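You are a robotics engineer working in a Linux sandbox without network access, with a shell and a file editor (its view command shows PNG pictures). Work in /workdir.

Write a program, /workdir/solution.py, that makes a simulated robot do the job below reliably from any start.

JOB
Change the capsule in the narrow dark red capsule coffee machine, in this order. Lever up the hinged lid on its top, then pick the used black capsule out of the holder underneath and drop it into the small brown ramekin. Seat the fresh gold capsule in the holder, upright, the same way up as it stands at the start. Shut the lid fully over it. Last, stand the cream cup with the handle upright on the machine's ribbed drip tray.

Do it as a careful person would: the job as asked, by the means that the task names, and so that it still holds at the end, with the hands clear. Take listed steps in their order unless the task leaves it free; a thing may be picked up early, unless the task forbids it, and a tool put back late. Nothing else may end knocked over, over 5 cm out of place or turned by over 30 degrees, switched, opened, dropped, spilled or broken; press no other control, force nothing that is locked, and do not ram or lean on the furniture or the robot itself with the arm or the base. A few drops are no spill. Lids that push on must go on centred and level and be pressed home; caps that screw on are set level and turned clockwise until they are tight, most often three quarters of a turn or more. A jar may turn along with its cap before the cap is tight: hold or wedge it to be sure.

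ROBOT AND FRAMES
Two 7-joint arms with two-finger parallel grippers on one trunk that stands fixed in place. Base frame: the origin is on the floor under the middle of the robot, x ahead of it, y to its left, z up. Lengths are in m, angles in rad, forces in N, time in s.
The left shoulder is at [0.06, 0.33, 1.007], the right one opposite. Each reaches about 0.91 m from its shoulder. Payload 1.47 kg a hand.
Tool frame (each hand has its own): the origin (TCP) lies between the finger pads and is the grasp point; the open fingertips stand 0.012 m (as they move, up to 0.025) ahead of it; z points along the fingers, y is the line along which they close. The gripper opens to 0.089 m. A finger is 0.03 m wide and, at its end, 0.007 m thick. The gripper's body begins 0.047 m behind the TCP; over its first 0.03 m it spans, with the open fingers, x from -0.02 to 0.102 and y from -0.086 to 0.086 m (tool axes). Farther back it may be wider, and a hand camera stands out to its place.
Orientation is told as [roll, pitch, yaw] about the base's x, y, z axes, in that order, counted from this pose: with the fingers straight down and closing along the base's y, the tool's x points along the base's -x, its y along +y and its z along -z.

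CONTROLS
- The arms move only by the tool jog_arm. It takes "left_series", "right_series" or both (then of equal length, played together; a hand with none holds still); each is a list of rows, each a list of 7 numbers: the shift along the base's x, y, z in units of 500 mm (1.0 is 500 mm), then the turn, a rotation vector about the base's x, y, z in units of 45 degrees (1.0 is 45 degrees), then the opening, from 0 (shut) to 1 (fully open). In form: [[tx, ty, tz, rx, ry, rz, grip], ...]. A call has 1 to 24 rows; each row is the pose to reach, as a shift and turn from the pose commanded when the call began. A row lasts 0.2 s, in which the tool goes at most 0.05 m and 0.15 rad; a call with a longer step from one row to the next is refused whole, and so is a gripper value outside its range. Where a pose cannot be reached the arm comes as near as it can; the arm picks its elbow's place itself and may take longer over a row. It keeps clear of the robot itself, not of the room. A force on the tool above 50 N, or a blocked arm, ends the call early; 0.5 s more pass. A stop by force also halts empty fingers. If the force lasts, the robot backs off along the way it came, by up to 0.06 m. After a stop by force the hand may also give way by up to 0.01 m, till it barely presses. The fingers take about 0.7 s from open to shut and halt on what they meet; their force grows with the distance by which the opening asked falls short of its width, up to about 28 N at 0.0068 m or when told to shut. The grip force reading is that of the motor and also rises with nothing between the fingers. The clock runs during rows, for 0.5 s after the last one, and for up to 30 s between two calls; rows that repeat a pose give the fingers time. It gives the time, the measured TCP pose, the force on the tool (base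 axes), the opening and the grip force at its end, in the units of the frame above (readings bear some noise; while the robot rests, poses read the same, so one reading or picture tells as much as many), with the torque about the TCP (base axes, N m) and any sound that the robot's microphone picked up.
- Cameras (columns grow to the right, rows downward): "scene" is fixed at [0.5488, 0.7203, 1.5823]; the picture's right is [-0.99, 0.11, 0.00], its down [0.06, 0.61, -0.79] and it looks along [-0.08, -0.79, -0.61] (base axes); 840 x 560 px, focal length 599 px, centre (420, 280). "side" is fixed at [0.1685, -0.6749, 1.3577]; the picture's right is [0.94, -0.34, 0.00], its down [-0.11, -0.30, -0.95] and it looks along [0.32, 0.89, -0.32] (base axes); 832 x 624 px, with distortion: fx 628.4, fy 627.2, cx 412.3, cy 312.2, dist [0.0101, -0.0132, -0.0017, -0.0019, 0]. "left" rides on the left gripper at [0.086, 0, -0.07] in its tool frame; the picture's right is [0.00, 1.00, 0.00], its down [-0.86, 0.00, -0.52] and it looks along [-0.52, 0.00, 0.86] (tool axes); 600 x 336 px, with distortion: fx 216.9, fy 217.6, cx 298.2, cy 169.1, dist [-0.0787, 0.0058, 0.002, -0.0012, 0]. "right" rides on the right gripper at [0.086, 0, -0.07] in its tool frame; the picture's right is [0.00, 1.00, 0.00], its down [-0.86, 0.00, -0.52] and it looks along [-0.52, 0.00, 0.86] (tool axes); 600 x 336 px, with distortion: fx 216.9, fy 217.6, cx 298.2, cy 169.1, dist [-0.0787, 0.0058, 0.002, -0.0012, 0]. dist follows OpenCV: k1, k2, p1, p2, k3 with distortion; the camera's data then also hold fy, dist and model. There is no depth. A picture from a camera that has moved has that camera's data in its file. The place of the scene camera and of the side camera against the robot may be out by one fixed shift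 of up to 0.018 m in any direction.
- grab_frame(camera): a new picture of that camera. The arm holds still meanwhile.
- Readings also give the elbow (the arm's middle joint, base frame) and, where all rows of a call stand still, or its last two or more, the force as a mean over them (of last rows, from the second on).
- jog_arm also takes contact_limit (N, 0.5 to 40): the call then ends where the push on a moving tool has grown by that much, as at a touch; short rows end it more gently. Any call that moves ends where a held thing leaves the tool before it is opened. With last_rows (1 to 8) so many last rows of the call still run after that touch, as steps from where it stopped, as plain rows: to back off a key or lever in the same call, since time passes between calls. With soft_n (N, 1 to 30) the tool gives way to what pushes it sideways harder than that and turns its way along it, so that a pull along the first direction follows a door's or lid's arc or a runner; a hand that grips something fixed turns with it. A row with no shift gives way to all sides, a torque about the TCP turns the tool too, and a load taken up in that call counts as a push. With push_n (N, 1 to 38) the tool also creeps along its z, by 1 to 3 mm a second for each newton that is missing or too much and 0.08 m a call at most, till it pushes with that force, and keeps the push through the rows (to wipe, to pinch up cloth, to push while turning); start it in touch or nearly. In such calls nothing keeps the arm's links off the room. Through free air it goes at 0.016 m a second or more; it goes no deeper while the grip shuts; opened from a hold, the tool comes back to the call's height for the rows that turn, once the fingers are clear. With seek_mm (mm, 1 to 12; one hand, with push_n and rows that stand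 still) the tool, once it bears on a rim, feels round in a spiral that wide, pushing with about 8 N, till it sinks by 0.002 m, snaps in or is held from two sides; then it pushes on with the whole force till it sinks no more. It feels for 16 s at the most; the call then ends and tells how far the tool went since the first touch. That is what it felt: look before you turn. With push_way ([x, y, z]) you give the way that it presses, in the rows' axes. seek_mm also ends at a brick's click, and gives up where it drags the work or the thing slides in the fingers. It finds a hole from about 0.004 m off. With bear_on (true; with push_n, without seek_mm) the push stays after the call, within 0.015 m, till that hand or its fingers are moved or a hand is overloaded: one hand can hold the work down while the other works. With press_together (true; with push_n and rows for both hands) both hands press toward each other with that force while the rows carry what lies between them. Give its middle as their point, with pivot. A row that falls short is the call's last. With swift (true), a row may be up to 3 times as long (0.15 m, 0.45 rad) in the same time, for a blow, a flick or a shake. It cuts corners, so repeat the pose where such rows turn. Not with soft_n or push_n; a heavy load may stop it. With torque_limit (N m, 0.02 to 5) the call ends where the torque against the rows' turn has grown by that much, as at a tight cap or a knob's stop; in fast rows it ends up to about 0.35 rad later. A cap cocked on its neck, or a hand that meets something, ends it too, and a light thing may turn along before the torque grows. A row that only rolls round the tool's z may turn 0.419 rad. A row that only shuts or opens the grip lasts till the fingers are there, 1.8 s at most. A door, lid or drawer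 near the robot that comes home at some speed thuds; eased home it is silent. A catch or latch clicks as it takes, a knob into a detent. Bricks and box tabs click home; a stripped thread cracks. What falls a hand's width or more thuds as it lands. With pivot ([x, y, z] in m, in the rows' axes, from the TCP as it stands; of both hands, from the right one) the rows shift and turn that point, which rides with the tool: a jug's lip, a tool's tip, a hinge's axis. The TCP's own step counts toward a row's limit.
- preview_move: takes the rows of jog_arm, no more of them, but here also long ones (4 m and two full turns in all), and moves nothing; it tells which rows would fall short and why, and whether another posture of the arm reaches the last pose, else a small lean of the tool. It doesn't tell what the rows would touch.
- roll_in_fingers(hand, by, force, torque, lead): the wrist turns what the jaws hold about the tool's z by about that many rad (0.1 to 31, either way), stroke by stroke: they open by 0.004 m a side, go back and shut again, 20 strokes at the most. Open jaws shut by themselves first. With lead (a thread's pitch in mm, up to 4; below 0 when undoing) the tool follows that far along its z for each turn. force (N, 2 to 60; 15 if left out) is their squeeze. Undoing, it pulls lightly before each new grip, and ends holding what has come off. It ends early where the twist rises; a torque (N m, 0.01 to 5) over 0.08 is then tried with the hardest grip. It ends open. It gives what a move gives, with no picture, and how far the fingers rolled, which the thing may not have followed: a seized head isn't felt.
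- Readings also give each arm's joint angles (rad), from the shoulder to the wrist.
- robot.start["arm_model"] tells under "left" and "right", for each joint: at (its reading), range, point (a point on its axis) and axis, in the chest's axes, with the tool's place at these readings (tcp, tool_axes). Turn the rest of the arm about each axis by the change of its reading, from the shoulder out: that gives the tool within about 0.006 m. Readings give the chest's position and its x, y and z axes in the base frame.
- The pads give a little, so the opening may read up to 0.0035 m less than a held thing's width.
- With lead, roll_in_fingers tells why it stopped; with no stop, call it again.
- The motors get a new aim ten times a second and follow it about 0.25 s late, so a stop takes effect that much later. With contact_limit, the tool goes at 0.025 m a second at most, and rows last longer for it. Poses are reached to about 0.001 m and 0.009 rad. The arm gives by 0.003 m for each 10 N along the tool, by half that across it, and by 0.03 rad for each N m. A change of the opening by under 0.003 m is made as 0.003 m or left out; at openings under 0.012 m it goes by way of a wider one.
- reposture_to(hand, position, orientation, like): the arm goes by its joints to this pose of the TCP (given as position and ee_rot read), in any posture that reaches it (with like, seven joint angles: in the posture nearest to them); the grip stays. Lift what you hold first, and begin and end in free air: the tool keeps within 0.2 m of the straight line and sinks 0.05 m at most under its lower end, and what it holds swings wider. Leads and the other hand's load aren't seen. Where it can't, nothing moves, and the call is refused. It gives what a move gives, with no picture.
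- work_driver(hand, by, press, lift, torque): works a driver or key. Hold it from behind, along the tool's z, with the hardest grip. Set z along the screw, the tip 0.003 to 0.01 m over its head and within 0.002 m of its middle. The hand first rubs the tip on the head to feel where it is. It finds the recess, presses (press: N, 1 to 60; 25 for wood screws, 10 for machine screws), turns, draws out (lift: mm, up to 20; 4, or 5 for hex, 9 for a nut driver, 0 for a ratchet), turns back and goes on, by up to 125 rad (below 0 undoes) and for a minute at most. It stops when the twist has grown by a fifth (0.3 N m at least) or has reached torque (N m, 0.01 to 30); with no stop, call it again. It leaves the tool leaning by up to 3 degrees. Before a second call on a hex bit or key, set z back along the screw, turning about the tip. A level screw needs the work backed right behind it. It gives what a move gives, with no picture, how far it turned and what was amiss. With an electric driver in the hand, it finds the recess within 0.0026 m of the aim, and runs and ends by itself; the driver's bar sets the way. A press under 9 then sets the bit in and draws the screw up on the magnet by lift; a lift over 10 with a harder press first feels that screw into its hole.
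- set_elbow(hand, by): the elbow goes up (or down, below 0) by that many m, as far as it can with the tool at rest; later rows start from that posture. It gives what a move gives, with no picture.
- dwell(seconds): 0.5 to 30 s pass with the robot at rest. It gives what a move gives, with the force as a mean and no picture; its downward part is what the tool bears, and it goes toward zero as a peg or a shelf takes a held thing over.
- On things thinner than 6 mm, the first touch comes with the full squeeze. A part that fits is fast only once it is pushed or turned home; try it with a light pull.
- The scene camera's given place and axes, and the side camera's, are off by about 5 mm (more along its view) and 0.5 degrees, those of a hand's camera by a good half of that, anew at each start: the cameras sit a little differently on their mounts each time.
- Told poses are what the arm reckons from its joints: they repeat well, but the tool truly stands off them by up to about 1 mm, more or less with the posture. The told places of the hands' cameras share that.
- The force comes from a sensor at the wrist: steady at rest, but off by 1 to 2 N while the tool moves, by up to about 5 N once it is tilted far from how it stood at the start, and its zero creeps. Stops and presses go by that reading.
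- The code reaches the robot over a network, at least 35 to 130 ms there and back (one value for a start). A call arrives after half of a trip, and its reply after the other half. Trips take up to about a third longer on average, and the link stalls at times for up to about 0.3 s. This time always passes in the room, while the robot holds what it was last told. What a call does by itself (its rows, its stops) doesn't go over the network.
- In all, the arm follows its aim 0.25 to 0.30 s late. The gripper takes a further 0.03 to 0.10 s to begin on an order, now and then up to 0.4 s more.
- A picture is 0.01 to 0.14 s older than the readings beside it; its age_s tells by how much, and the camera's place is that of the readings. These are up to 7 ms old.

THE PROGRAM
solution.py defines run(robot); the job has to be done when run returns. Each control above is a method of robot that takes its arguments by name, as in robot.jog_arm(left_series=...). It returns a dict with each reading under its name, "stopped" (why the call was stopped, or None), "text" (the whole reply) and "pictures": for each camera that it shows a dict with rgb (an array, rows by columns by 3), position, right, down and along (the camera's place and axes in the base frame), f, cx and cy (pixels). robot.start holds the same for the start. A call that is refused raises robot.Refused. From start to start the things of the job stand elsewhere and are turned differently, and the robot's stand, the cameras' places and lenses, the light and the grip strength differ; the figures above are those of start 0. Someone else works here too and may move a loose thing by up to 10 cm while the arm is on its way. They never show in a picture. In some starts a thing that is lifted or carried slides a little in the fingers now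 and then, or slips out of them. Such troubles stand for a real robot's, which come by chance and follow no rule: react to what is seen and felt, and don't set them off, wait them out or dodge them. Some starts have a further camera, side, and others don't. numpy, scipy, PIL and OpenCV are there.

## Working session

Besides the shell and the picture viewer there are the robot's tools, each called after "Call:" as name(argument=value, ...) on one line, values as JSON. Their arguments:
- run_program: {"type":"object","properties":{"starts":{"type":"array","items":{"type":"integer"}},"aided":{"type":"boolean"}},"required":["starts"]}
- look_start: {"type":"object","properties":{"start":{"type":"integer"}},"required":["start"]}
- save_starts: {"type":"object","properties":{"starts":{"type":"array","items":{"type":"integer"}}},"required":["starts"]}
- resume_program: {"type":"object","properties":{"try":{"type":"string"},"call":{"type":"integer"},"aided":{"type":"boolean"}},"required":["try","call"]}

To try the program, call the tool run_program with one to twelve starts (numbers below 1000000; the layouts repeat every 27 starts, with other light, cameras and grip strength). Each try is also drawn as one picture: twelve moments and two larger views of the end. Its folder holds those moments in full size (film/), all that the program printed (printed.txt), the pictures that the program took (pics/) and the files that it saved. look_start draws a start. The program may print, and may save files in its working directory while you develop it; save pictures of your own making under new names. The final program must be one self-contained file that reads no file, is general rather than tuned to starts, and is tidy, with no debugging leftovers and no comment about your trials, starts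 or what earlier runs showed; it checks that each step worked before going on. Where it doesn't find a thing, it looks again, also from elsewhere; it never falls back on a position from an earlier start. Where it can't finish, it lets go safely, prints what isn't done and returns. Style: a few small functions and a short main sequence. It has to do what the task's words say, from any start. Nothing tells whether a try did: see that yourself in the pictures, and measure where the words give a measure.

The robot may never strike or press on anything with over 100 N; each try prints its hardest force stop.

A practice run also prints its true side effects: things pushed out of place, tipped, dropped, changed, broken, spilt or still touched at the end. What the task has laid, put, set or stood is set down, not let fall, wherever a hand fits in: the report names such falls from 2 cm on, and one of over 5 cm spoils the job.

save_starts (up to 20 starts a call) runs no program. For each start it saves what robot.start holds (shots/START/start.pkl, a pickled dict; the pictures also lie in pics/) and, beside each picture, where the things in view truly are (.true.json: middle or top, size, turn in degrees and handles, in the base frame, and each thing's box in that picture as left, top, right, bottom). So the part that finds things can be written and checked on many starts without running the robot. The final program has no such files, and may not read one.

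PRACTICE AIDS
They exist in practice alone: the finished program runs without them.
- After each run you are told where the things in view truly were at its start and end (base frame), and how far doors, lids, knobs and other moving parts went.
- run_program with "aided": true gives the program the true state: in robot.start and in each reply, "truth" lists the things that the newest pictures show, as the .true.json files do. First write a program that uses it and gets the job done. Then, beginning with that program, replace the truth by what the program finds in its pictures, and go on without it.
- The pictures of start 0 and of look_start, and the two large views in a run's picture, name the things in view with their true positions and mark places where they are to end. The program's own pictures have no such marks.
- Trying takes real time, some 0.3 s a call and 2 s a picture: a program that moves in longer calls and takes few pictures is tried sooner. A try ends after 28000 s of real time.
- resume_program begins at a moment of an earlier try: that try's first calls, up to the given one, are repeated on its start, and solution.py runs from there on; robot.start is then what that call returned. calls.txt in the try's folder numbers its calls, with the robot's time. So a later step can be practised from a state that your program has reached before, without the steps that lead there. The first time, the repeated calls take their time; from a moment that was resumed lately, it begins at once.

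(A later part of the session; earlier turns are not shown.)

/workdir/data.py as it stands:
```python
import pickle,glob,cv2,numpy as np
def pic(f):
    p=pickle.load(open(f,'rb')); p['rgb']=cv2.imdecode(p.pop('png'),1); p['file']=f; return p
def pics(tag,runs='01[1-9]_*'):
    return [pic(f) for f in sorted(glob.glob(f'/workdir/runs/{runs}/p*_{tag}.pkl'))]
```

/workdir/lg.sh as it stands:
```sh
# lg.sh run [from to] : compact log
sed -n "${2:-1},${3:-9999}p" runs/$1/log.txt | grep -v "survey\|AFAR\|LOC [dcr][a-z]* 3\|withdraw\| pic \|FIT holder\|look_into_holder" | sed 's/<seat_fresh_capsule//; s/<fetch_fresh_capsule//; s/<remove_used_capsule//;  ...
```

```bash
cd /workdir && cat src/d_steps.py
```

```text
# ---------------------------------------------------------------- the lid

def bar_pose(room, arm, angle):
    """The pinch on the lid's bar, with the wrist slewed toward the arm's own side."""
    bar = HINGE + Rotation.from_euler('y', angle, degrees=True).apply(BAR)
    return backed(pose(room.at(*bar), room.yaw, 93 - .51 * angle, -90 * arm.sign, slew=25), .012)


def swing_lid(room, arm, angle):
    angles = np.linspace(room.lid, angle, int(abs(angle - room.lid) / 8) + 2)
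    arm.move(*[bar_pose(room, arm, a) for a in angles[1:]], step=.013, loaded=True)
    room.lid = angle


def pinch_bar(room, arm):
    grasp = bar_pose(room, arm, room.lid)
    withdraw(room, arm)
    arm.opening = .032
    arm.go(backed(grasp, .09), backed(grasp, .035))
    arm.go(grasp, step=.01, contact_limit=5)
    arm.fingers(.016)
    if not .005 < arm.fingers(0) < .016:
        raise Stuck('the fingers missed the bar of the lid')


def release_bar(arm):
    arm.fingers(.032)
    arm.go(backed(arm.pose, .07), step=.02)


def touch_tray(room, arm, lifter):
    """Sets shut fingers on a front corner of the drip tray; returns the pose from which they came."""
    tip = room.at(-.055, .04 * arm.sign, TRAY)
    angles = [*product((28, 22, 35), (40, 30, 50), (15, 45, 75)), *product((55, 50), (10, 25, 40), (90, 120))]
    presses = [backed(pose(tip, room.yaw - arm.sign * yaw, tilt, -arm.sign * roll), FINGERTIP + .004)
               for tilt, yaw, roll in angles]
    paths = ([shifted(p, .1 * UP - .09 * toward(p[3])), shifted(p, .025 * UP), p] for p in presses
             if cdist(hand_at(p), hand_at(bar_pose(room, lifter, 0))).min() > .015)
    path = first_reached(arm, (path for path in paths if room.way_clear(*path, margin=.005)))
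    if path is None:
        raise Stuck('no way to hold the machine down')
    arm.opening = 0
    arm.go(*path[:2])
    if not arm.touch(shifted(path[2], -.015 * UP), 4):
        raise Stuck('the drip tray was not felt')
    return path[0]


def pull_bar(arm, force):
    """Pulls the pinched bar upward with up to this force; returns the height by which it has come along."""
    start = arm.place[2]
    for _ in range(14):
        stopped = arm.move(shifted(arm.pose, .005 * UP + .0003 * arm.force * [1, 1, 0]), loaded=True)
        if stopped or arm.force[2] < -force or arm.gap < .004 or arm.place[2] > start + .014:
            break
    return arm.place[2] - start


def release_catch(room, lifter, holder):
    """The machine is lighter than its catch is stiff, so one hand bears on it while the other pulls."""
    pinch, shut = lifter.pose, lifter.place[2]
    for _ in range(3):
        holder.move(*[holder.pose] * 10, loaded=True, push_n=28, push_way=[0, 0, -1], bear_on=True)
        if pull_bar(lifter, 45) > .014 and lifter.gap > .004:
            room.lid += np.degrees(np.arcsin((lifter.place[2] - shut) / -BAR[0]))
            return
        lifter.move(pinch, step=.01, loaded=True)
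        room.robot.set_elbow(hand=lifter.side, by=-.025)
    raise Stuck('the catch of the lid does not give')


def open_lid(room):
    lifter, holder = room.arms_by_distance(room.origin)
    look_at_front(room)
    if room.lid < LID_OPEN:
        withdraw(room, lifter)
        way_back = touch_tray(room, holder, lifter)
        pinch_bar(room, lifter)
        if room.lid == 0:
            release_catch(room, lifter, holder)
        swing_lid(room, lifter, LID_OPEN)
        release_bar(lifter)
        holder.move(shifted(holder.pose, .04 * UP), step=.008)
        holder.go(way_back)
        look_at_front(room)
    return room.lid == LID_OPEN


def shut_lid(room):
    arm = room.arms_by_distance(room.origin)[0]
    look_at_front(room)
    pinch_bar(room, arm)
    arm.clicked = False
    swing_lid(room, arm, min(room.lid, 8))
    for angle in range(int(room.lid) - 4, -24, -2):
        if arm.move(bar_pose(room, arm, angle), loaded=True) or arm.clicked or arm.force[2] > 44:
            break
    arm.move(bar_pose(room, arm, 0), step=.01, loaded=True)
    latched = arm.clicked or pull_bar(arm, 5) < .014 and arm.gap > .004
    release_bar(arm)
    look_at_front(room)
    return latched and room.lid == 0


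# ---------------------------------------------------------------- the capsules

CAPSULE_TILT, CAPSULE_MIDDLE, PINCH_HEIGHT = 30, .013, .008
SNUG_GAP, CAPSULE_GAP, WIDE_GAP = .028, .04, .05
LOW_CORNERS = np.array([.015, 0, FINGERTIP - .001])


def pinch_pose(foot, yaw, tilt, behind=.003):
    """The pose that has the lower corners of the fingertips a little above and behind a capsule's foot."""
    p = pose(foot + PINCH_HEIGHT * UP - behind * toward(yaw), yaw, tilt)
    return shifted(p, -axes(p) @ LOW_CORNERS)


def over_holder(room, height, u=0, v=0):
    return pinch_pose(room.at(u, v, HOLDER_FLOOR + height), room.yaw, CAPSULE_TILT)


def holding(arm, point, yaw, tilt):
    """The pose in which the hand's load is at a point."""
    p = pose(point, yaw, tilt)
    return shifted(p, -axes(p) @ arm.load)


def grip(arm, point, least, most):
    """Shuts the fingers on a thing at this point, whose width has to lie between the bounds."""
    if not least < arm.fingers(0) < most:
        raise Stuck('the fingers have missed')
    arm.load = (point - arm.place) @ arm.axes


def release(arm, opening):
    arm.fingers(opening)
    arm.load = None


def look_into_holder(room, arm):
    """Measures the machine's place from above the holder; returns that view and the capsule in it, or None."""
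    approach(room, arm, over_holder(room, .074, -.03))
    view = hand_view(arm)
    fit_machine(room, view, HOLDER_EDGES)
    return view, next((capsule for capsule in (USED, FRESH) if capsule.shows(view, room.at(0, 0, HOLDER_FLOOR))), None)


def take_from_holder(room, arm):
    """The open fingers feel for the holder's rim, then narrow so that they fit in beside the capsule."""
    arm.opening = CAPSULE_GAP
    arm.go(over_holder(room, .022, .001))
    arm.touch(over_holder(room, 0, .001))
    arm.go(shifted(arm.pose, .003 * UP))
    arm.fingers(SNUG_GAP)
    if arm.touch(over_holder(room, .001, .001)):
        arm.go(shifted(arm.pose, .001 * UP))
    grip(arm, room.at(0, 0, HOLDER_FLOOR + CAPSULE_MIDDLE), .015, .039)
    arm.go(over_holder(room, .016), over_holder(room, .032), over_holder(room, .032, -.095), step=.015)


def capsule_grasps(room, arm, body, foot, heading):
    """Poses in which to take a capsule from the counter; the first two for a lying one serve to stand it up."""
    if body is LYING:
        turns = sorted(range(0, 360, 15), key=lambda turn: (turn % 180 > 0, turn % 90 > 0))
        ways = chain(product((0,), (35, 20)), product(turns, (20, 0, 35, 50)))
        return [pinch_pose(foot, arm.wound(heading + turn, foot), tilt, .015 - tilt / 5000 - .007 * toward(turn)[0])
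                for turn, tilt in ways]
    yaws = sorted(arm.bearing(foot) + arm.sign * np.arange(0, 91, 10), key=lambda yaw: abs(yaw - room.yaw))
    others = [arm.wound(yaw, foot) for yaw in range(0, 360, 15)]
    return [pinch_pose(foot, yaw, tilt, .003 if tilt > 25 else .01)
            for tilt, yaw in chain(product((CAPSULE_TILT, 45, 55), yaws), product((10, 30, 50), others))]


def way_to_capsule(room, arms, opening, *attitude):
    """The first of the arms that can get at a capsule, and its path; grasps like those that failed come last."""
    def failures(p):
        return sum(apart(p, other) < .02 and abs(p[3:] - other[3:]).sum() < 30 for other in room.failed_grasps)

    for margin, arm in product((.005, .002), arms):
        make_room(room, arm)
        paths = ([backed(shifted(p, .04 * UP), .04), shifted(p, .025 * UP), p]
                 for p in sorted(capsule_grasps(room, arm, *attitude), key=failures))
        path = first_reached(arm, (path for path in paths if room.way_clear(*path, opening=opening, margin=margin)
                                   and way_out(room, arm, path[0], opening)))
        if path:
            return arm, path
    raise Stuck('the capsule is out of reach')


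def pick_up(room, arms, capsule, body, foot, heading):
    """Feels for the ground beside a capsule and takes it; returns the arm that holds it."""
    opening = CAPSULE_GAP if body is STANDING else WIDE_GAP
    arm, (near, above, grasp) = way_to_capsule(room, arms, opening, body, foot, heading)
    approach(room, arm, near, opening)
    arm.go(above)
    room.failed_grasps.append(grasp)
    if not capsule.shows(hand_view(arm), foot):
        raise Stuck(f'the {capsule.name} does not show between the fingers')
    arm.touch(shifted(grasp, -.015 * UP))
    ground = arm.place[2] - grasp[2] + PINCH_HEIGHT
    if ground > .01:
        raise Stuck(f'something is in the way of the {capsule.name}')
    arm.go(shifted(arm.pose, (.003 if body is LYING else PINCH_HEIGHT) * UP))
    grip(arm, foot + (ground + CAPSULE_MIDDLE) * UP, .019, .042)
    arm.go(shifted(arm.pose, .015 * UP), step=.015)
    room.failed_grasps.clear()
    return arm


def low_way(room, start, *poses):
    """The lowest clear way for a held capsule through the poses; if need be the hand turns upright off the machine."""
    u, v, _ = room.local(start[:3])
    turning = [pose(room.at(min(u, -.21), np.clip(v, -.1, .1), 0), yaw, 0) for yaw in (start[3], poses[0][3])]
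    for detour, height in product(([], turning), np.arange(.93, 1.06, .008)):
        stops = [np.r_[p[:2], height, p[3:]] for p in (start, *detour, *poses)]
        way = between([stops[0], *stops], .03, 15)
        if room.hand_clear(*way, opening=SNUG_GAP, margin=.005) and room.clearance(np.array(way)[:, :3] - .02 * UP) > .03:
            return stops
    return None


def set_down_paths(room, arm, tilts, turn):
    """Ways to free spots from which a capsule is easily taken again; a hand that has to tilt backward turns first."""
    spots = [room.at(u, v, COUNTER) for u, v in product((-.15, -.19), np.arange(-.3, .31, .05))]
    spots = sorted((spot for spot in spots if room.clearance(spot[None] + .07 * UP) > .069),
                   key=lambda spot: abs(apart(spot, arm.shoulder) - .63))
    for tilt, spot, angle in product(tilts, spots, (20, 50, 80)):
        again = pinch_pose(spot, arm.bearing(spot) + arm.sign * angle, CAPSULE_TILT)
        down = holding(arm, spot + .032 * UP, arm.wound(again[3] + turn, spot), tilt)
        if room.hand_clear(down, opening=WIDE_GAP) and room.hand_clear(shifted(down, -.017 * UP), again) and arm.spans(again):
            way = low_way(room, arm.pose, pose(down[:3], down[3], max(tilt, 0)), down)
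            if way:
                yield [*way, down]


def set_down(room, arm, tilts, turn=0):
    """Puts a held capsule down at a free spot in front of the machine, with the hand turned by so much."""
    path = first_reached(arm, set_down_paths(room, arm, tilts, turn))
    if path is None:
        raise Stuck('no place to put the capsule down')
    arm.go(*path, step=.025)
    arm.touch(shifted(arm.pose, -.025 * UP))
    release(arm, WIDE_GAP)
    arm.go(backed(shifted(arm.pose, .01 * UP), .06), step=.015)
    arm.move(shifted(path[-3], .06 * UP))


def drop_paths(room, arm):
    """Ways to bring a held capsule into the ramekin, with the fingertips hardly below its rim."""
    bearing = arm.bearing(room.ramekin)
    yaws = sorted(np.arange(-15, 91, 15) * arm.sign + bearing, key=lambda yaw: abs(yaw - room.yaw))
    for height, tilt, yaw in product((.037, .048), (30, 20, 40, 50), yaws):
        p = pose(room.ramekin + height * UP, yaw, tilt)
        drop = shifted(p, -axes(p) @ LOW_CORNERS - axes(p) @ (arm.load - LOW_CORNERS) * [.5, .5, 0])
        if room.hand_clear(drop, ignore='ramekin'):
            u, v, _ = room.local(drop[:3])
            way = low_way(room, arm.pose, np.r_[room.at(min(u, -.1), v, 0), drop[3:]], drop)
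            if way:
                yield [*way, drop]


def drop_in_ramekin(room, arm):
    for _ in range(4):
        path = first_reached(arm, drop_paths(room, arm))
        if path is None:
            raise Stuck('the ramekin is out of reach')
        gate, above, drop = path[-3:]
        arm.go(*path[:-1], step=.025)
        seen = locate(room, RAMEKIN, [hand_view(arm)], room.ramekin)
        if apart(seen, room.ramekin) < .012:
            arm.touch(shifted(drop, seen - room.ramekin))
            if shows_at(RAMEKIN, hand_view(arm), seen):
                release(arm, max(CAPSULE_GAP, arm.gap + .008))
                arm.go(shifted(above, .02 * UP), shifted(gate, .05 * UP), step=.025)
                return
            arm.go(above)
        arm.go(gate)
        room.ramekin = locate(room, RAMEKIN, survey(room))
        if room.ramekin is None:
            break
    raise Stuck('the ramekin is not where it was seen')


def lies_in_ramekin(room):
    view, room.ramekin = find(room, RAMEKIN, room.ramekin)
    return shows_at(USED, view, room.ramekin, .02)


def remove_used_capsule(room):
    arm = room.arms_by_distance(room.origin)[0]
    if look_into_holder(room, arm)[1] is USED:
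        take_from_holder(room, arm)
    elif lies_in_ramekin(room):
        return True
    else:
        body, foot, heading = examine(room, USED)
        arm = pick_up(room, room.arms_by_distance(foot), USED, body, foot, heading)
    drop_in_ramekin(room, arm)
    return lies_in_ramekin(room)


def lower_into_holder(room, arm):
    """Lowers the held capsule by touch, a little to the side where its flange meets the holder's rim."""
    front = over_holder(room, .032, -.095)
    way = low_way(room, arm.pose, front)
    if way is None:
        raise Stuck('no way to the holder')
    arm.go(*way, front, step=.03)
    arm.go(over_holder(room, .032), step=.02)
    fit_machine(room, hand_view(arm), HOLDER_EDGES)
    for u, v in ((0, 0), (.004, 0), (-.004, 0), (0, .003), (0, -.003)):
        arm.go(over_holder(room, .024, u, v))
        arm.touch(over_holder(room, -.005, u, v))
        if arm.place[2] < over_holder(room, .011)[2]:
            release(arm, arm.gap + .005)
            arm.go(over_holder(room, .024, u, v), step=.01)
            return
        arm.go(over_holder(room, .024, u, v))
    raise Stuck('the fresh capsule does not go into the holder')


def stands_in_holder(room, view):
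    """Whether the gold that shows above the holder's rim has the outline of a standing capsule."""
    _, within, beyond = capsule_outline(view, STANDING, np.r_[room.at(0, 0, HOLDER_FLOOR), 0])
    seen = beyond[:, 2] > HOLDER_FLOOR + .009

    def score(shifts):
        return view.share(GOLD, placed(within[seen], shifts)) - view.share(GOLD, placed(beyond[seen], shifts))

    return best(score, 0, (.004, .004, 0, 0), (.001, .001, 1, 1), 1)[1] > .6


def fetch_fresh_capsule(room, arms):
    """Tells whether the first arm holds the capsule as the holder needs it; else it is put down more handily."""
    body, foot, heading = examine(room, FRESH)
    arm = pick_up(room, arms, FRESH, body, foot, heading)
    yaw, tilt = arm.pose[3:5]
    turn = wrap(yaw - heading) if body is LYING else 0
    if body is STANDING and arm is arms[0] and abs(tilt - CAPSULE_TILT) < 5:
        return True
    if body is INVERTED or body is LYING and abs(turn) < 5 and tilt > 10:
        set_down(room, arm, (tilt - 80, tilt - 70), 180)
    else:
        set_down(room, arm, [tilt], turn)
    return False


def seat_fresh_capsule(room):
    arms = room.arms_by_distance(room.origin)
    view, capsule = look_into_holder(room, arms[0])
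    if capsule is None and fetch_fresh_capsule(room, arms):
        lower_into_holder(room, arms[0])
        view, capsule = look_into_holder(room, arms[0])
    if capsule is None or capsule is FRESH and stands_in_holder(room, view):
        return capsule is FRESH
    take_from_holder(room, arms[0])
    set_down(room, arms[0], [CAPSULE_TILT])
    return False


# ---------------------------------------------------------------- the cup

def rim_pose(foot, yaw, tilt, side):
    """The pinch on the cup's rim, on the left (side 1) or right (side -1) of the approach."""
    point = foot + .045 * toward(yaw + 90 * side) + (CUP_HEIGHT - .002) * UP - .01 * np.sin(np.radians(tilt)) * toward(yaw)
    return pose(point, yaw, tilt, lean=-7 * side)


def cup_points(foot):
    return np.array([foot + radius * toward(angle) + z * UP for angle in range(0, 360, 30)
                     for radius, z in ((.025, .008), (.04, .025), (CUP_RADIUS, .045), (CUP_RADIUS, CUP_HEIGHT))])


def handle_points(foot, handle):
    return np.array([foot + reach * toward(handle) + z * UP for reach, z in ((.06, .025), (HANDLE_REACH, .045), (.08, .068))])


def cup_routes(room, foot, goal, gates):
    """Routes for the cup's foot, by one of the gates and if need be round the ramekin, the lowest first."""
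    detours = [[]] + [[room.ramekin + .115 * toward(angle)] for angle in range(0, 360, 45)]
    for lift, detour, gate in product(COUNTER + np.array([.015, .035, .055]), detours, gates):
        stops = [np.r_[stop[:2], max(lift, stop[2] + .012)] for stop in (foot, *detour, gate)] + [goal + .012 * UP]
        route = np.array(between([stops[0], *stops], .025, 1))
        local = room.local(route)
        if local[1:, 0].min() > min(-.255, local[0, 0]) - .001 and all(room.clearance(cup_points(point), 'cup') > .01 for point in route[3:]):
            yield route


def cup_ways(room, cup, goal, gates, yaws, tilt, side):
    """Paths for the hand that carry a cup (foot, handle direction) to the goal."""
    foot, handle = cup
    ends = [(start, end) for start, end in yaws
            if abs(wrap(handle - start - 90 * side)) > 48
            and room.hand_clear(rim_pose(foot, start, tilt, side), rim_pose(goal, end, tilt, side), ignore='cup')
            and room.clearance(handle_points(goal, handle + end - start), 'cup') > .007]
    for route in cup_routes(room, foot, goal, gates) if ends else ():
        for start, end in ends:
            turning = np.linspace(start, end, max(2, len(route) - 4))
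            yaws = np.r_[turning, [end] * 4][:len(route)]
            hands = [rim_pose(point, yaw, tilt, side) for point, yaw in zip(route, yaws)]
            if room.hand_clear(*hands, ignore='cup') and all(
                    room.clearance(handle_points(point, handle + yaw - start), 'cup') > .007
                    for point, yaw in zip(route[3:], yaws[3:])):
                grasp = rim_pose(foot, start, tilt, side)
                yield [shifted(grasp, .045 * UP), grasp, *hands, rim_pose(goal, end, tilt, side)]


def ways_to_tray(room, arm, cup):
    goal = room.at(-.023, 0, TRAY)
    gates = [goal - .11 * toward(room.yaw - arm.sign * angle) for angle in (35, 65, 0, 90)]
    pairs = sorted(product(range(-60, 41, 10), (25, 35, 15, 45)), key=lambda pair: abs(pair[0]) + abs(pair[1] - 25))
    yaws = [(room.yaw - arm.sign * start, room.yaw - arm.sign * end) for start, end in pairs]
    yaws = [(start, end) for start, end in yaws if arm.sign * (start - arm.bearing(cup[0])) > -15
            and arm.spans(rim_pose(cup[0], start, 50, -arm.sign))]
    return cup_ways(room, cup, goal, gates, yaws, 50, -arm.sign)


def ways_to_stage(room, arm):
    """Ways to stand the cup down where, and so turned that, it can be taken on to the tray."""
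    spots = [room.at(u, arm.sign * v, COUNTER) for u, v in product((-.19, -.15, -.22), np.arange(0, .45, .05))]
    spots = [spot for spot in spots if np.linalg.norm((spot - arm.shoulder)[:2]) > .43]
    turns = [wrap(room.yaw - arm.sign * angle - room.handle) for angle in (150, 195, 240)]
    for spot, turn in product(sorted(spots, key=lambda spot: np.linalg.norm(spot - room.cup)), sorted(turns, key=abs)):
        middles = arm.bearing(room.cup) + arm.sign * np.array([90, 110, 70, 130, 150])
        yaws = [(middle - turn / 2, middle + turn / 2) for middle in middles]
        for side in (1, -1):
            way = next(cup_ways(room, (room.cup, room.handle), spot, [spot], yaws, 0, side), None)
            if way and next(ways_to_tray(room, arm, (spot, room.handle + turn)), None):
                yield way


def carry_cup(room, arm, path):
    above, grasp, *carry, place = path
    arm.opening = .032
    arm.go(shifted(above, .03 * UP), above)
    if not shows_at(CUP, hand_view(arm), room.cup):
        raise Stuck('the cup has been moved')
    if arm.touch(grasp, 3) and arm.place[2] > grasp[2] + .005:
        raise Stuck('something is in the way of the cup')
    grip(arm, room.cup, .003, .02)
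    arm.go(*carry, step=.03)
    arm.touch(shifted(place, -.01 * UP), 3)
    room.cup, room.handle = arm.place + arm.axes @ arm.load, room.handle + place[3] - grasp[3]
    release(arm, .026)
    arm.go(backed(arm.pose, .07), step=.015)


def stands_on_tray(room):
    return shows_at(CUP, look_at_front(room), room.at(-.023, 0, TRAY), .02)


def serve_cup(room):
    if stands_on_tray(room):
        return True
    _, room.ramekin = find(room, RAMEKIN, room.ramekin)
    find_cup(room, room.cup)
    arm = room.arms_by_distance(room.cup)[0]
    make_room(room, arm)
    path = first_reached(arm, chain(ways_to_tray(room, arm, (room.cup, room.handle)), ways_to_stage(room, arm)))
    if path is None:
        raise Stuck('no way to carry the cup')
    carry_cup(room, arm, path)
    return stands_on_tray(room)


# ---------------------------------------------------------------- the job

def let_go(room, arm):
    """Sets down what a hand still holds, opens it and takes it out of the way."""
    if arm.load is not None and arm.gap > .003:
        u, v, z = room.local(arm.pose[:3])
        if z > HOLDER_TOP:
            arm.move(*[np.r_[room.at(min(u, limit), v, 1.137), arm.pose[3:]] for limit in (u, -.13)], step=.015)
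        arm.move(np.r_[arm.pose[:2], COUNTER, arm.pose[3:]], step=.005, contact_limit=2)
    if arm.opening == 0 and arm.gap > .003:
        arm.fingers(arm.gap + .02)
    arm.load = None
    if arm.opening < FULL_GAP:
        arm.move(backed(arm.pose, .06), step=.015)
    withdraw(room, arm)


def persevere(room, step):
    """Repeats a step, after a look round from changing places, till it tells that it is done."""
    for aside in (0, 0, .1, -.1, 0, .05, -.05, 0, .1, -.1):
        try:
            look_round(room, aside)
            if step(room):
                return True
        except (Stuck, room.robot.Refused) as trouble:
            print(f'{step.__name__}: {trouble}')
            for arm in sorted(room.arms, key=lambda arm: -arm.place[2]):
                with suppress(room.robot.Refused):
                    let_go(room, arm)
    return False


def run(robot):
    room = Room(robot)
    steps = [open_lid, remove_used_capsule, seat_fresh_capsule, shut_lid, serve_cup]
    while steps and persevere(room, steps[0]):
        steps.pop(0)
    for arm in room.arms:
        with suppress(robot.Refused):
            withdraw(room, arm)
    print('Not done: ' + ', '.join(step.__name__.replace('_', ' ') for step in steps) if steps else 'Done.')
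```

```bash
cd /workdir && cat src/z_dev.py src/x_fault.py src/x_resume.py; cat mock.py; cat mk2.sh; cat /tmp/d3.py
```

```text
# ---- dev
import pickle,sys,time
np.set_printoptions(precision=4,suppress=True,linewidth=200)
FAULT=None
class Spy:
    def __init__(s,robot):
        s.r=robot; s.start=robot.start; s.Refused=robot.Refused; s.n=0; s.T={}; s.log=open('log.txt','w'); s.k=0; s.prev=0; s.last={}; s.pic=None; s.see(robot.start,'start')
    def see(s,r,name):
        if r.get('truth'):
            names=[t['name'] for t in r['truth']]
            for i,t in enumerate(r['truth']):
                n=t['name']
                if n=='coffee capsule':
                    old={k:np.array(s.T[k]['centre']) for k in('used','gold') if k in s.T}
                    if 'gold' not in old: n='gold'
                    elif names.count(n)==2:
                        o=[u for u in r['truth'] if u['name']==n and u is not t][0]; d=lambda x,k:np.linalg.norm(old[k]-x['centre']) if k in old else 0
                        n='gold' if min(d(t,'gold'),d(o,'used') if 'used' in old else 9)<=min(d(o,'gold'),d(t,'used') if 'used' in old else 9) else 'used'
                    else: n='used' if 'used' not in old and np.linalg.norm(old['gold']-t['centre'])>.15 else min(old,key=lambda k:np.linalg.norm(old[k]-t['centre']))
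                s.T[n]=t
    def say(s,*a): print('   ',*a,file=s.log,flush=True)
    def __getattr__(s,name):
        def call(**kw):
            f=sys._getframe(1); who=[]
            while f and f.f_code.co_name!='persevere': who.append(f.f_code.co_name); f=f.f_back
            who=[w for w in who if w not in('move','<genexpr>','<listcomp>','reaches','go','first_reached','hand_view','w','close_views','approach','make_room')]
            r=FAULT(s,name,kw,who) if FAULT else None
            if r is None: r=getattr(s.r,name)(**kw)
            s.n+=1; s.see(r,name); tag=who[0] if who else ''; who='<'.join(who[:2])
            if name=='preview_move':
                s.prev+=1; sh=[str(v)[:90] for k,v in r.items() if 'short' in k]
                if sh: print(s.n,'preview',who,sh,file=s.log,flush=True)
                return r
            h='left' if 'left_series' in kw or kw.get('camera',kw.get('hand'))=='left' else 'right'
            now={k[-6:]:(f"{np.round(t.get('centre',t.get('top')),3).tolist()}/{t.get('tilt','')}/{t.get('yaw','')}" if 'now' not in t else f"{t['now']}") for k,t in s.T.items() if k in('used','gold','ramekin','breakfast cup','capsule holder','capsule machine lid','capsule dish')}
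            tr=' '.join(k+v for k,v in now.items() if s.last.get(k)!=v).replace(', ',','); s.last=now
            if name=='grab_frame':
                cam=kw['camera']; s.k+=1; p=dict(r['pictures'][cam]); p['png']=cv2.imencode('.png',p.pop('rgb'))[1]; p['T']=dict(s.T); p['cam']=cam
                s.pic=p,f'p{s.k:02d}_{tag}_{cam}.pkl'; pickle.dump(p,open(s.pic[1],'wb'))
                print(s.n,'pic',s.k,cam,who,tr,file=s.log,flush=True); return r
            print(s.n,f"{r['t']:.1f}",name[:3],h[0],who,np.array(r[h+'_position']),'F',np.round(r[h+'_ft_force'],1),'o',round(np.linalg.norm(r[('left' if h=='right' else 'right')+'_ft_force'])),'g',r[h+'_finger_gap'],'q',np.round(r[h+'_joint angles'],1),str(r['stopped'] or '').replace('stopped in row','STOP').replace('the force on the tool changed by as much as was asked','touch').split('; the comm')[0][:150],[l[:80] for l in r['text'].split('\n') if l.startswith('heard')] or '',tr,file=s.log,flush=True)
            return r
        return call
SPY=[]; LAST=[0]
def true(name):
    T=SPY[0].T; k={'cup':'breakfast cup','dish':'capsule dish','used capsule':'used','fresh capsule':'gold','machine':'capsule holder'}.get(name,name)
    if k not in T: return None,None
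    t=T[k]
    if name=='machine': return np.array(t['top']),t['yaw']+90
    return np.r_[t['centre'][:2],t['foot_top_z'][0]]-(.0165*toward(t['yaw']) if name=='cup' else 0),t['yaw']
def err(name,p):
    t=true(name)[0]
    return None if p is None else np.round(p[:3],3) if t is None else 'err '+str(np.round((p[:2]-t[:2])*1000,1))
def spied(name,after,owner=None):
    f=getattr(owner,name) if owner else globals()[name]
    def w(*a,**k):
        r=f(*a,**k); after(r,*a,**k); return r
    w.__name__=name
    setattr(owner,name,w) if owner else globals().__setitem__(name,w)
def _hv(r,arm):
    p,f=SPY[0].pic; p['mount']=arm.mount; p['tcp']=arm.pose; p['gap']=arm.gap; pickle.dump(p,open(f,'wb'))
spied('hand_view',_hv)
spied('best',lambda r,*a,**k:LAST.__setitem__(0,round(float(r[1]),2)))
spied('locate',lambda r,room,thing,views,*a,**k:SPY[0].say('LOC',thing.name,len(views),err(thing.name,r),LAST[0]))
spied('machine_from_afar',lambda r,v:SPY[0].say('AFAR',err('machine',r),round(r[3]-(true('machine')[1] or 0),1)))
spied('fit_machine',lambda r,room,v,e:SPY[0].say('FIT','front' if e is MACHINE_EDGES else 'holder',err('machine',room.origin),round(room.yaw-(true('machine')[1] or 0),1),LAST[0]))
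spied('lid_angle',lambda r,*a:SPY[0].say('LID',r,SPY[0].T.get('capsule machine lid',{}).get('now')))
spied('handle_direction',lambda r,*a:SPY[0].say('HANDLE',r,true('cup')[1]))
spied('attitude',lambda r,c,*a:SPY[0].say('ATT',c.name,'S' if r[0] is STANDING else 'L' if r[0] is LYING else 'I',err(c.name,r[1]),r[2],{k:v for k,v in SPY[0].T.get('gold' if c is FRESH else 'used',{}).items() if k not in('name','box','size')}),Capsule)
spied('look_into_holder',lambda r,*a:SPY[0].say('HOLDER',r[1] and r[1].name))
spied('shows_at',lambda r,t,*a:SPY[0].say('SHOWS',t.name,r,LAST[0]))
spied('stands_in_holder',lambda r,*a:SPY[0].say('UPRIGHT',r,LAST[0]))
_init=Stuck.__init__
Stuck.__init__=lambda s,m:(_init(s,m),SPY[0].say('STUCK',m))[0]
_run=run
def run(robot):
    s=Spy(robot); SPY[:]=[s]; t=time.time(); _run(s); print('calls',s.n,'previews',s.prev,'real',round(time.time()-t))
ROOM=[]; spied('__init__',lambda r,room,robot:ROOM.append(room),Room)
RNG=[]; LEFT={'remove_used_capsule':1,'seat_fresh_capsule':1,'serve_cup':1}
def FAULT(s,name,kw,who):
    if name!='jog_arm' or not ROOM: return None
    if not RNG: RNG.append(np.random.default_rng(int(abs(s.start['left_position'][0]*7+s.start['right_position'][1])*1e5)))
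    rng=RNG[0]; h='left' if 'left_series' in kw else 'right'; arm=ROOM[0].arms[h=='right']; rows=kw[h+'_series']; step=who[-1] if who else ''
    if arm.load is None or arm.opening or len(rows)<4 or 'contact_limit' in kw or not LEFT.get(step) or rng.random()>len(rows)/(28 if step!='serve_cup' else 60): return None
    LEFT[step]-=1; k=int(rng.integers(1,len(rows)-1)); s.say('FAULT row',k,'of',len(rows))
    s.r.jog_arm(**{h+'_series':rows[:k]+[r[:6]+[.5] for r in rows[k:k+2]]})
    r=dict(s.r.jog_arm(**{h+'_series':[[0]*7]})); r['stopped']='injected slip'; return r
FIRST=2
def _run(robot):
    if not robot.start.get('pictures'): robot.start=dict(robot.start,pictures={c:robot.grab_frame(camera=c)['pictures'][c] for c in('left','right')})
    room = Room(robot)
    for arm in room.arms: arm.opening=FULL_GAP if arm.gap>.085 else arm.gap
    steps = [open_lid, remove_used_capsule, seat_fresh_capsule, shut_lid, serve_cup][FIRST:FIRST+1]
    while steps and persevere(room, steps[0]):
        steps.pop(0)
    print('left:',steps)
"""kinematic mock: python3 mock.py used|gold first last [v]  -> planner coverage for capsules dropped at random"""
import os,sys,collections; os.environ['SRC']='a_base.py b_room.py c_view.py c_mod.py c_find.py d_steps.py'
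os.environ['OMP_NUM_THREADS']=os.environ['OPENBLAS_NUM_THREADS']='1'
exec(compile(''.join(open('/workdir/src/'+f).read() for f in os.environ['SRC'].split()),'src','exec'),globals())
from tr import things; from lst import truth
np.set_printoptions(suppress=True,linewidth=200)
import kin
def rod(a,t):
    K=np.array([[0,-a[2],a[1]],[a[2],0,-a[0]],[-a[1],a[0],0]]); return K,K@K
MOD={h:dict(a=np.array(m['axis'])/np.linalg.norm(m['axis'],axis=1)[:,None],p=np.array(m['point']),at=np.array(m['at']),lo=np.array(m['range'])[:,0],hi=np.array(m['range'])[:,1],tcp=np.array(m['tcp']),Q=np.array(m['tool_axes']).T) for h,m in kin.M.items() if h in('left','right')}
for m in MOD.values(): m['K']=np.array([rod(a,0)[0] for a in m['a']]); m['K2']=m['K']@m['K']
I3=np.eye(3); CH=np.array([0,0,1.007])
def fk(h,q):
    m=MOD[h]; d=q-m['at']; r=I3+np.sin(d)[:,None,None]*m['K']+(1-np.cos(d))[:,None,None]*m['K2']; R=I3; t=CH; P=np.empty((7,3)); A=np.empty((7,3))
    for i in range(7):
        P[i]=R@m['p'][i]+t; A[i]=R@m['a'][i]; R=R@r[i]; t=P[i]-R@m['p'][i]
    return R@m['tcp']+t,R@m['Q'],P,A
def rv(R): return cv2.Rodrigues(R)[0].ravel()
def ik(h,p,R,q,n=25):
    m=MOD[h]; q=q.copy(); free=np.ones(7)
    for k in range(n):
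        P,Q,pts,ax=fk(h,q); e=np.r_[p-P,.3*rv(R@Q.T)]
        if k and np.linalg.norm(e)<3e-4: break
        J=np.vstack([np.cross(ax,P-pts).T,.3*ax.T])*free; Ji=J.T@np.linalg.inv(J@J.T+1e-4*np.eye(6)); d=Ji@e
        if k==0:
            x=(2*q-m['lo']-m['hi'])/(m['hi']-m['lo']); g=-.15*x**5; g[2]-=.05*q[2]; d+=g-Ji@J@g
        q=q+d/max(1,np.abs(d).max()/.2); free=((q>m['lo'])&(q<m['hi']))*.95+.05; q=np.clip(q,m['lo'],m['hi'])
    return q,np.linalg.norm(e)
class Fake:
    class Refused(Exception): pass
    def __init__(s):
        s.q={h:MOD[h]['at'].copy() for h in MOD}; s.cmd={h:fk(h,s.q[h])[:2] for h in MOD}; s.gap={h:FULL_GAP for h in MOD}; s.held=None; s.t=0; s.previews=0; s.hits=[]
        s.start=dict(s.reply(),pictures={h:{'rgb':0} for h in MOD})
    def reply(s):
        r={'stopped':None,'text':''}
        for h in MOD:
            P,Q=fk(h,s.q[h])[:2]; r|={h+'_position':P,h+'_ee_rot':Rotation.from_matrix(Q*[-1,1,-1]).as_euler('xyz'),h+'_finger_gap':s.gap[h],h+'_ft_force':np.zeros(3),h+'_joint angles':s.q[h]}
        return r
    def targets(s,h,rows):
        P,Q=s.cmd[h]; return [(P+.5*np.array(r[:3]),cv2.Rodrigues(np.array(r[3:6])*np.pi/4)[0]@Q) for r in rows]
    def preview_move(s,**kw):
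        (k,rows),=kw.items(); h=k[:-7]; q=s.q[h]; last=np.zeros(7); s.previews+=1
        for r in np.array(rows):
            n=int(max(np.linalg.norm(r[:3]-last[:3])*.5/.08,np.linalg.norm(r[3:6]-last[3:6])*45/15))+1
            for p,R in s.targets(h,[last+(r-last)*(i+1)/n for i in range(n)]): q,e=ik(h,p,R,q)
            last=r
            if e>.002: return {h+' hand would fall short':1}
        return {}
    def jog_arm(s,contact_limit=None,**kw):
        (k,rows),=kw.items(); h=k[:-7]; stopped=None; s.t+=.7+.2*len(rows)
        if s.held is None or s.held[0]!=h or rows[0][6]>0: s.gap[h]=rows[0][6]*FULL_GAP
        if s.held and s.held[0]==h and rows[0][6]>0: W.release()
        for p,R in s.targets(h,rows):
            s.q[h],e=ik(h,p,R,s.q[h]); s.cmd[h]=p,R; P,Q=fk(h,s.q[h])[:2]; hit=W.contact(h,P,Q,s.gap[h])
            if hit and contact_limit: stopped='touch '+hit; s.cmd[h]=P,Q; break
            if hit and hit not in('ground','load'): s.hits.append(hit+'@'+'<'.join(w for w in stack() if w not in('move','go','jog_arm','stack'))[:40])
        if e>.005: s.cmd[h]=P,Q
        if rows[0][6]==0 and s.held is None: W.grip(h,P,Q)
        if V: print('   ',h[0],'<'.join(w for w in stack() if w not in('move','go','jog_arm','stack'))[:36],W.room.local(P).round(3),W.room.arms[h=='right'].pose[3:5].round(),s.q[h].round(1),stopped or '',round(e,3))
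        return dict(s.reply(),stopped=stopped)
    def reposture_to(s,hand,position,like,orientation):
        R=Rotation.from_euler('xyz',orientation).as_matrix()*[-1,1,-1]; s.q[hand]=ik(hand,np.array(position),R,np.array(like),100)[0]; s.cmd[hand]=np.array(position),R; return s.reply()
    def grab_frame(s,camera): return {'pictures':{camera:0}}
def stack():
    f=sys._getframe(1); w=[]
    while f and f.f_code.co_name!='persevere': w.append(f.f_code.co_name); f=f.f_back
    return w
BODY=np.array([p for b in[(-.018,.018,.07,-.07,-.03),(-.033,.033,.045,-.17,-.08),(-.057,-.035,.02,-.13,-.09),(.076,.106,.022,-.1,-.073),(-.04,.04,.04,-.29,-.17)] for p in product(*(np.linspace(a,c,int((c-a)/.015)+2) for a,c in(b[:2],(-b[2],b[2]),b[3:])))])
FING=np.array(list(product(np.linspace(-.015,.015,7),(0,.007),(-.02,-.005,.01,.023))))
class World:
    def __init__(w,layout,rng,kind):
        o=things(truth(layout)); w.rng=rng; w.kind=kind; w.robot=Fake(); r=w.room=Room(w.robot); m=o['machine']; r.origin=np.r_[m[:2],0]; r.yaw=m[2]
        r.ramekin,r.cup,r.handle=o['ramekin'],o['cup'],o['handle']; w.dish=r.at(-.135,.15,COUNTER); r.dish=w.dish+np.r_[rng.normal(0,.0015,2),0]; r.lid=80; w.done=False; w.picks=0
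        while True:
            u,v=np.clip(rng.normal((-.16,.03),(.06,.11)),(-.29,-.3),(0,.25)); p=r.at(u,v,COUNTER); d=apart(p,w.dish)
            tray=-.06<u<.02 and abs(v)<.045
            if (tray or r.clearance(p[None]+.019*UP,'dish')>.014) and not .047<d<.083: break
        p[2]=w.ground(p); w.set([STANDING,LYING,INVERTED][rng.choice(3,p=(.2,.65,.15))],p,rng.uniform(0,360))
        w.desc=f"{w.name()} u{u:.3f} v{v:.3f} h{(w.heading-r.yaw)%360:.0f} dish{d:.3f} ram{apart(p,r.ramekin):.3f}"
    def name(w): return 'S' if w.body is STANDING else 'L' if w.body is LYING else 'I'
    def ground(w,p):
        u,v,_=w.room.local(p); return TRAY if -.071<u<.05 and abs(v)<.06 else COUNTER+.004*(apart(p,w.dish)<.06 or apart(p,w.room.ramekin)<.035)
    def set(w,body,foot,heading):
        w.body,w.foot,w.heading=body,foot,heading; w.mid=foot+.013*UP; w.axis=-UP if body is STANDING else UP if body is INVERTED else toward(heading)*.953+UP*.3
    def grip(w,h,P,Q):
        c=(w.mid-P)@Q
        if abs(c[0])<.017 and abs(c[1])<.012 and c[2]<.026: w.robot.held=h,c*[1,0,1],w.axis@Q; w.robot.gap[h]=.028; w.picks+=1
    def release(w):
        h,c,a=w.robot.held; w.robot.held=None; P,Q=fk(h,w.robot.q[h])[:2]; p=P+Q@c; a=Q@a; g=w.ground(p)
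        if p[2]-g>(.06 if apart(p,w.room.ramekin)<.03 else .035) and p[2]<1.05: w.robot.hits.append('fell')
        w.done=apart(p,w.room.ramekin)<.02 if w.kind=='used' else apart(p,w.room.origin)<.006 and p[2]>1.05 and a[2]<-.98
        p[2]=g; w.set(STANDING if a[2]<-.75 else INVERTED if a[2]>.93 else LYING,p,np.degrees(np.arctan2(a[1],a[0]))+w.rng.normal(0,10))
        if V: print('  released',w.name(),w.room.local(p).round(3),round(w.heading),a.round(2))
    def contact(w,h,P,Q,gap):
        f=np.r_[FING+(0,gap/2,0),FING*(1,-1,1)-(0,gap/2,0)]@Q.T+P; r=w.room
        for name,pts in(('finger',f),('body',BODY@Q.T+P)):
            l=r.local(pts)[:,None]; inside=((l>FIXED[:,0])&(l<FIXED[:,1])).all(2).any(0); inside[5]=False
            if name=='finger':
                inside[[3,6]]=False
                if pts[:,2].min()<w.ground(pts[pts[:,2].argmin()]): return 'ground'
            if inside.any(): return name+'-fixed%d'%inside.argmax()
            for n,foot,r0,r1,H in(('ram',r.ramekin,.034,.041,.042),('cup',r.cup,0,.0475,.077),('dish',w.dish,.054,.07,.021)):
                d=np.linalg.norm((pts-foot)[:,:2],axis=1); z=pts[:,2]-foot[2]
                if ((z<H)&(d<r1)&(d>(r0+(r1-r0-.003)*z/H if n=='dish' else r0))).any(): return name+'-'+n
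        if w.robot.held and w.robot.held[0]==h:
            p=P+Q@w.robot.held[1]
            if p[2]-.015<(HOLDER_FLOOR-.002 if apart(p,r.origin)<.02 and p[2]>1.05 else w.ground(p)): return 'load'
V=len(sys.argv)>4
def hand_view(arm): return None
def fit_machine(*a): pass
def shows_at(*a): return True
Capsule.shows=lambda *a:True
def locate(room,thing,*a,**k): return room.ramekin
def look_round(room,aside):
    W.rounds+=1
    for arm in room.arms: withdraw(room,arm)
def examine(room,capsule):
    if not list(islice(close_views(room,capsule,W.foot),1)): raise Stuck('no view')
    list(islice(close_views(room,capsule,W.foot,(30,42,55,68)),1))
    foot=W.foot+np.r_[W.rng.normal(0,.001,2),0]; pass
    if V: print('  examine',W.name(),room.local(foot).round(3),round(W.heading))
    return W.body,foot,round(W.heading,-1)%360 if W.body is LYING else 0
def look_into_holder(room,arm):
    approach(room,arm,over_holder(room,.074,-.03)); return None,FRESH if W.done and W.kind=='gold' else None
def stands_in_holder(*a): return True
def lies_in_ramekin(room): return W.done
if __name__=='__main__':
    import io,contextlib; tot=collections.Counter(); kind=sys.argv[1]
    for k in range(int(sys.argv[2]),int(sys.argv[3])):
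        rng=np.random.default_rng(k); W=World(k%27,rng,kind); W.rounds=0; out=io.StringIO()
        with contextlib.nullcontext() if V else contextlib.redirect_stdout(out): ok=persevere(W.room,remove_used_capsule if kind=='used' else seat_fresh_capsule)
        msgs=collections.Counter(l.split(': ')[1][:44] for l in out.getvalue().splitlines()); hits=collections.Counter(W.robot.hits)
        tot['n']+=1; tot['ok']+=ok; tot['hit']+=bool(hits); tot['picks']+=W.picks; tot['t']+=round(W.robot.t); tot['prev']+=W.robot.previews
        if not ok or hits: print(k,'OK' if ok else 'FAIL',W.desc,W.rounds,dict(msgs),dict(hits),flush=True)
    print(dict(tot))
python3 mock.py used ${1:-0} ${2:-100} > /tmp/u.txt 2>&1 & python3 mock.py gold ${1:-0} ${3:-70} > /tmp/g.txt 2>&1; wait; cut -c1-250 /tmp/u.txt /tmp/g.txt | sed 's/the capsule is out of reach/OOR/; s/no place to put the capsule down/NOPLACE/; s/the ramekin is out of reach/RAM/; s/<remove_u[a-z_]*//g; s/<seat_[a-z_]*//g; s/<fetch[a-z_]*//g; s/something is in the way of the [a-z]* capsul/INWAY/'
import sys; sys.argv=['x']; sys.path.insert(0,'/workdir')
from mock import *; import mock as m
W=m.W=World(23,np.random.default_rng(1),'used'); room=W.room; W.rounds=0; look_round(room,0); foot=room.ramekin+(.002,-.012,0); thing=RAMEKIN
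for arm in room.arms:
  for slant, turn in product((5, 20, 35, 50, 65), (15, 45, 75, 105)):
    p = look_pose(foot + .75 * thing.height * UP, arm.bearing(foot) + arm.sign * turn, slant, thing.distance)
    c=room.hand_clearance([p],FULL_GAP)
    if c>0.004: print(arm.side,slant,turn,round(c,3),len(way_out(room,arm,p,FULL_GAP)),arm.spans(p),arm.reaches([p]))
for s in range(27):
    o=things(truth(s)); room.origin=np.r_[o['machine'][:2],0]; room.yaw=o['machine'][2]; print(s,room.local(o['ramekin'])[:2].round(2),room.local(o['cup'])[:2].round(2),end=';')
```

```bash
cd /workdir && python3 /tmp/d3.py; ls runs/021_start104 runs/021_start104/pics | head -40; W=190 sh lg.sh 021_start104 0 40
```

```text
left 65 15 0.008 1 True True
right 65 15 0.01 1 True True
0 [-0.21 -0.1 ] [-0.22 -0.31];1 [-0.24 -0.08] [-0.16 -0.21];2 [-0.25 -0.09] [-0.15 -0.42];3 [-0.1  -0.18] [-0.21 -0.31];4 [-0.22 -0.07] [-0.11 -0.46];5 [-0.2  -0.05] [-0.12 -0.48];6 [-0.21 -0.04] [-0.24 -0.36];7 [-0.12 -0.29] [-0.24 -0.43];8 [-0.16 -0.06] [-0.17 -0.37];9 [-0.25 -0.09] [-0.15 -0.53];10 [-0.09 -0.16] [-0.18 -0.45];11 [-0.22 -0.08] [-0.17 -0.44];12 [-0.1  -0.16] [-0.22 -0.15];13 [-0.18 -0.18] [-0.21 -0.47];14 [-0.19 -0.02] [-0.12 -0.48];15 [-0.24 -0.  ] [-0.16 -0.37];16 [-0.16 -0.16] [-0.25 -0.41];17 [-0.23 -0.04] [-0.19 -0.45];18 [-0.15 -0.12] [-0.18 -0.52];19 [-0.2  -0.17] [-0.21 -0.44];20 [-0.15 -0.17] [-0.17 -0.32];21 [-0.21 -0.07] [-0.19 -0.42];22 [-0.25 -0.24] [-0.25 -0.42];23 [ 0.02 -0.13] [-0.2  -0.27];24 [-0.17 -0.14] [-0.15 -0.46];25 [-0.16 -0.03] [-0.17 -0.29];26 [-0.15 -0.17] [-0.16 -0.36];runs/021_start104:
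calls.txt
film
film.png
log.txt
p01_survey_left.pkl
p02_survey_right.pkl
p03_survey_scene.pkl
p04_find_right.pkl
p05_survey_left.pkl
p06_survey_right.pkl
p07_survey_scene.pkl
p08_survey_left.pkl
p09_survey_right.pkl
p10_survey_scene.pkl
p11_survey_left.pkl
p12_survey_right.pkl
p13_survey_scene.pkl
p14_survey_left.pkl
p15_survey_right.pkl
p16_survey_scene.pkl
p17_survey_left.pkl
p18_survey_right.pkl
p19_survey_scene.pkl
p20_survey_left.pkl
p21_survey_right.pkl
p22_survey_scene.pkl
p23_survey_left.pkl
p24_survey_right.pkl
p25_survey_scene.pkl
p26_survey_left.pkl
p27_survey_right.pkl
p28_survey_scene.pkl
p29_survey_left.pkl
p30_survey_right.pkl
p31_survey_scene.pkl
pics
printed.txt
solution.py
sed: -e expression #1, char 5: invalid usage of line address 0
```

```bash
cd /workdir && W=190 sh lg.sh 021_start104 1 25; cat show.py; python3 show.py v/a.png 2 021_start104:1,2,3,4; ls runs | tr '\n' ' '
```

```text
10 13.4 jog r find<find_cup [ 0.5549 -0.2219 1.0503] F [0.4 0. 0.2] g 0.0888 q [ 0.3 0.2 -0.2 1.6 0.2 1.5 -2.1] 
 LOC cup 1 err [-1.4 2. ] 0.39
 HANDLE 168 165.0
 STUCK the ramekin is not to be seen
import sys,glob,cv2,numpy as np
from data import pic; from mont import mont
ims=[]
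for a in sys.argv[3:]:
    r,ks=a.split(':')
    for k in ks.split(','):
        p=pic(glob.glob(f'runs/{r}/p{int(k):02d}_*.pkl')[0]); im=(255*(p['rgb']/255)**.8).astype(np.uint8)
        im=im[::-1,::-1].copy() if p['cam']!='scene' else cv2.resize(im,(600,336)); cv2.putText(im,f'{r}:{k}',(5,15),0,.5,(0,255,0)); ims.append(im)
mont(ims,int(sys.argv[2]),sys.argv[1])
003_start1 004_start1 005_start1 006_start1 007_start1 008_start1 009_start0 010_start0 011_start0 011_start16 012_start12 012_start16 012_start23 012_start5 012_start7 012_start8 013_start13 013_start15 013_start16 013_start19 013_start22 013_start25 013_start3 013_start4 013_start7 014_start1 014_start10 014_start11 014_start14 014_start16 014_start17 014_start18 014_start2 014_start20 014_start21 014_start6 014_start9 015_start0 015_start16 015_start7 016_start0 016_start12 016_start16 016_start23 016_start5 016_start8 017_start5 018_start1 018_start2 018_start3 018_start4 018_start6 018_start9 019_start16 019_start2 019_start3 019_start4 019_start5 019_start6 020_start16 020_start2 020_start3 020_start4 020_start6 020_start7 021_start100 021_start101 021_start102 021_start103 021_start104 021_start105 021_start106 021_start107 021_start108 
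```

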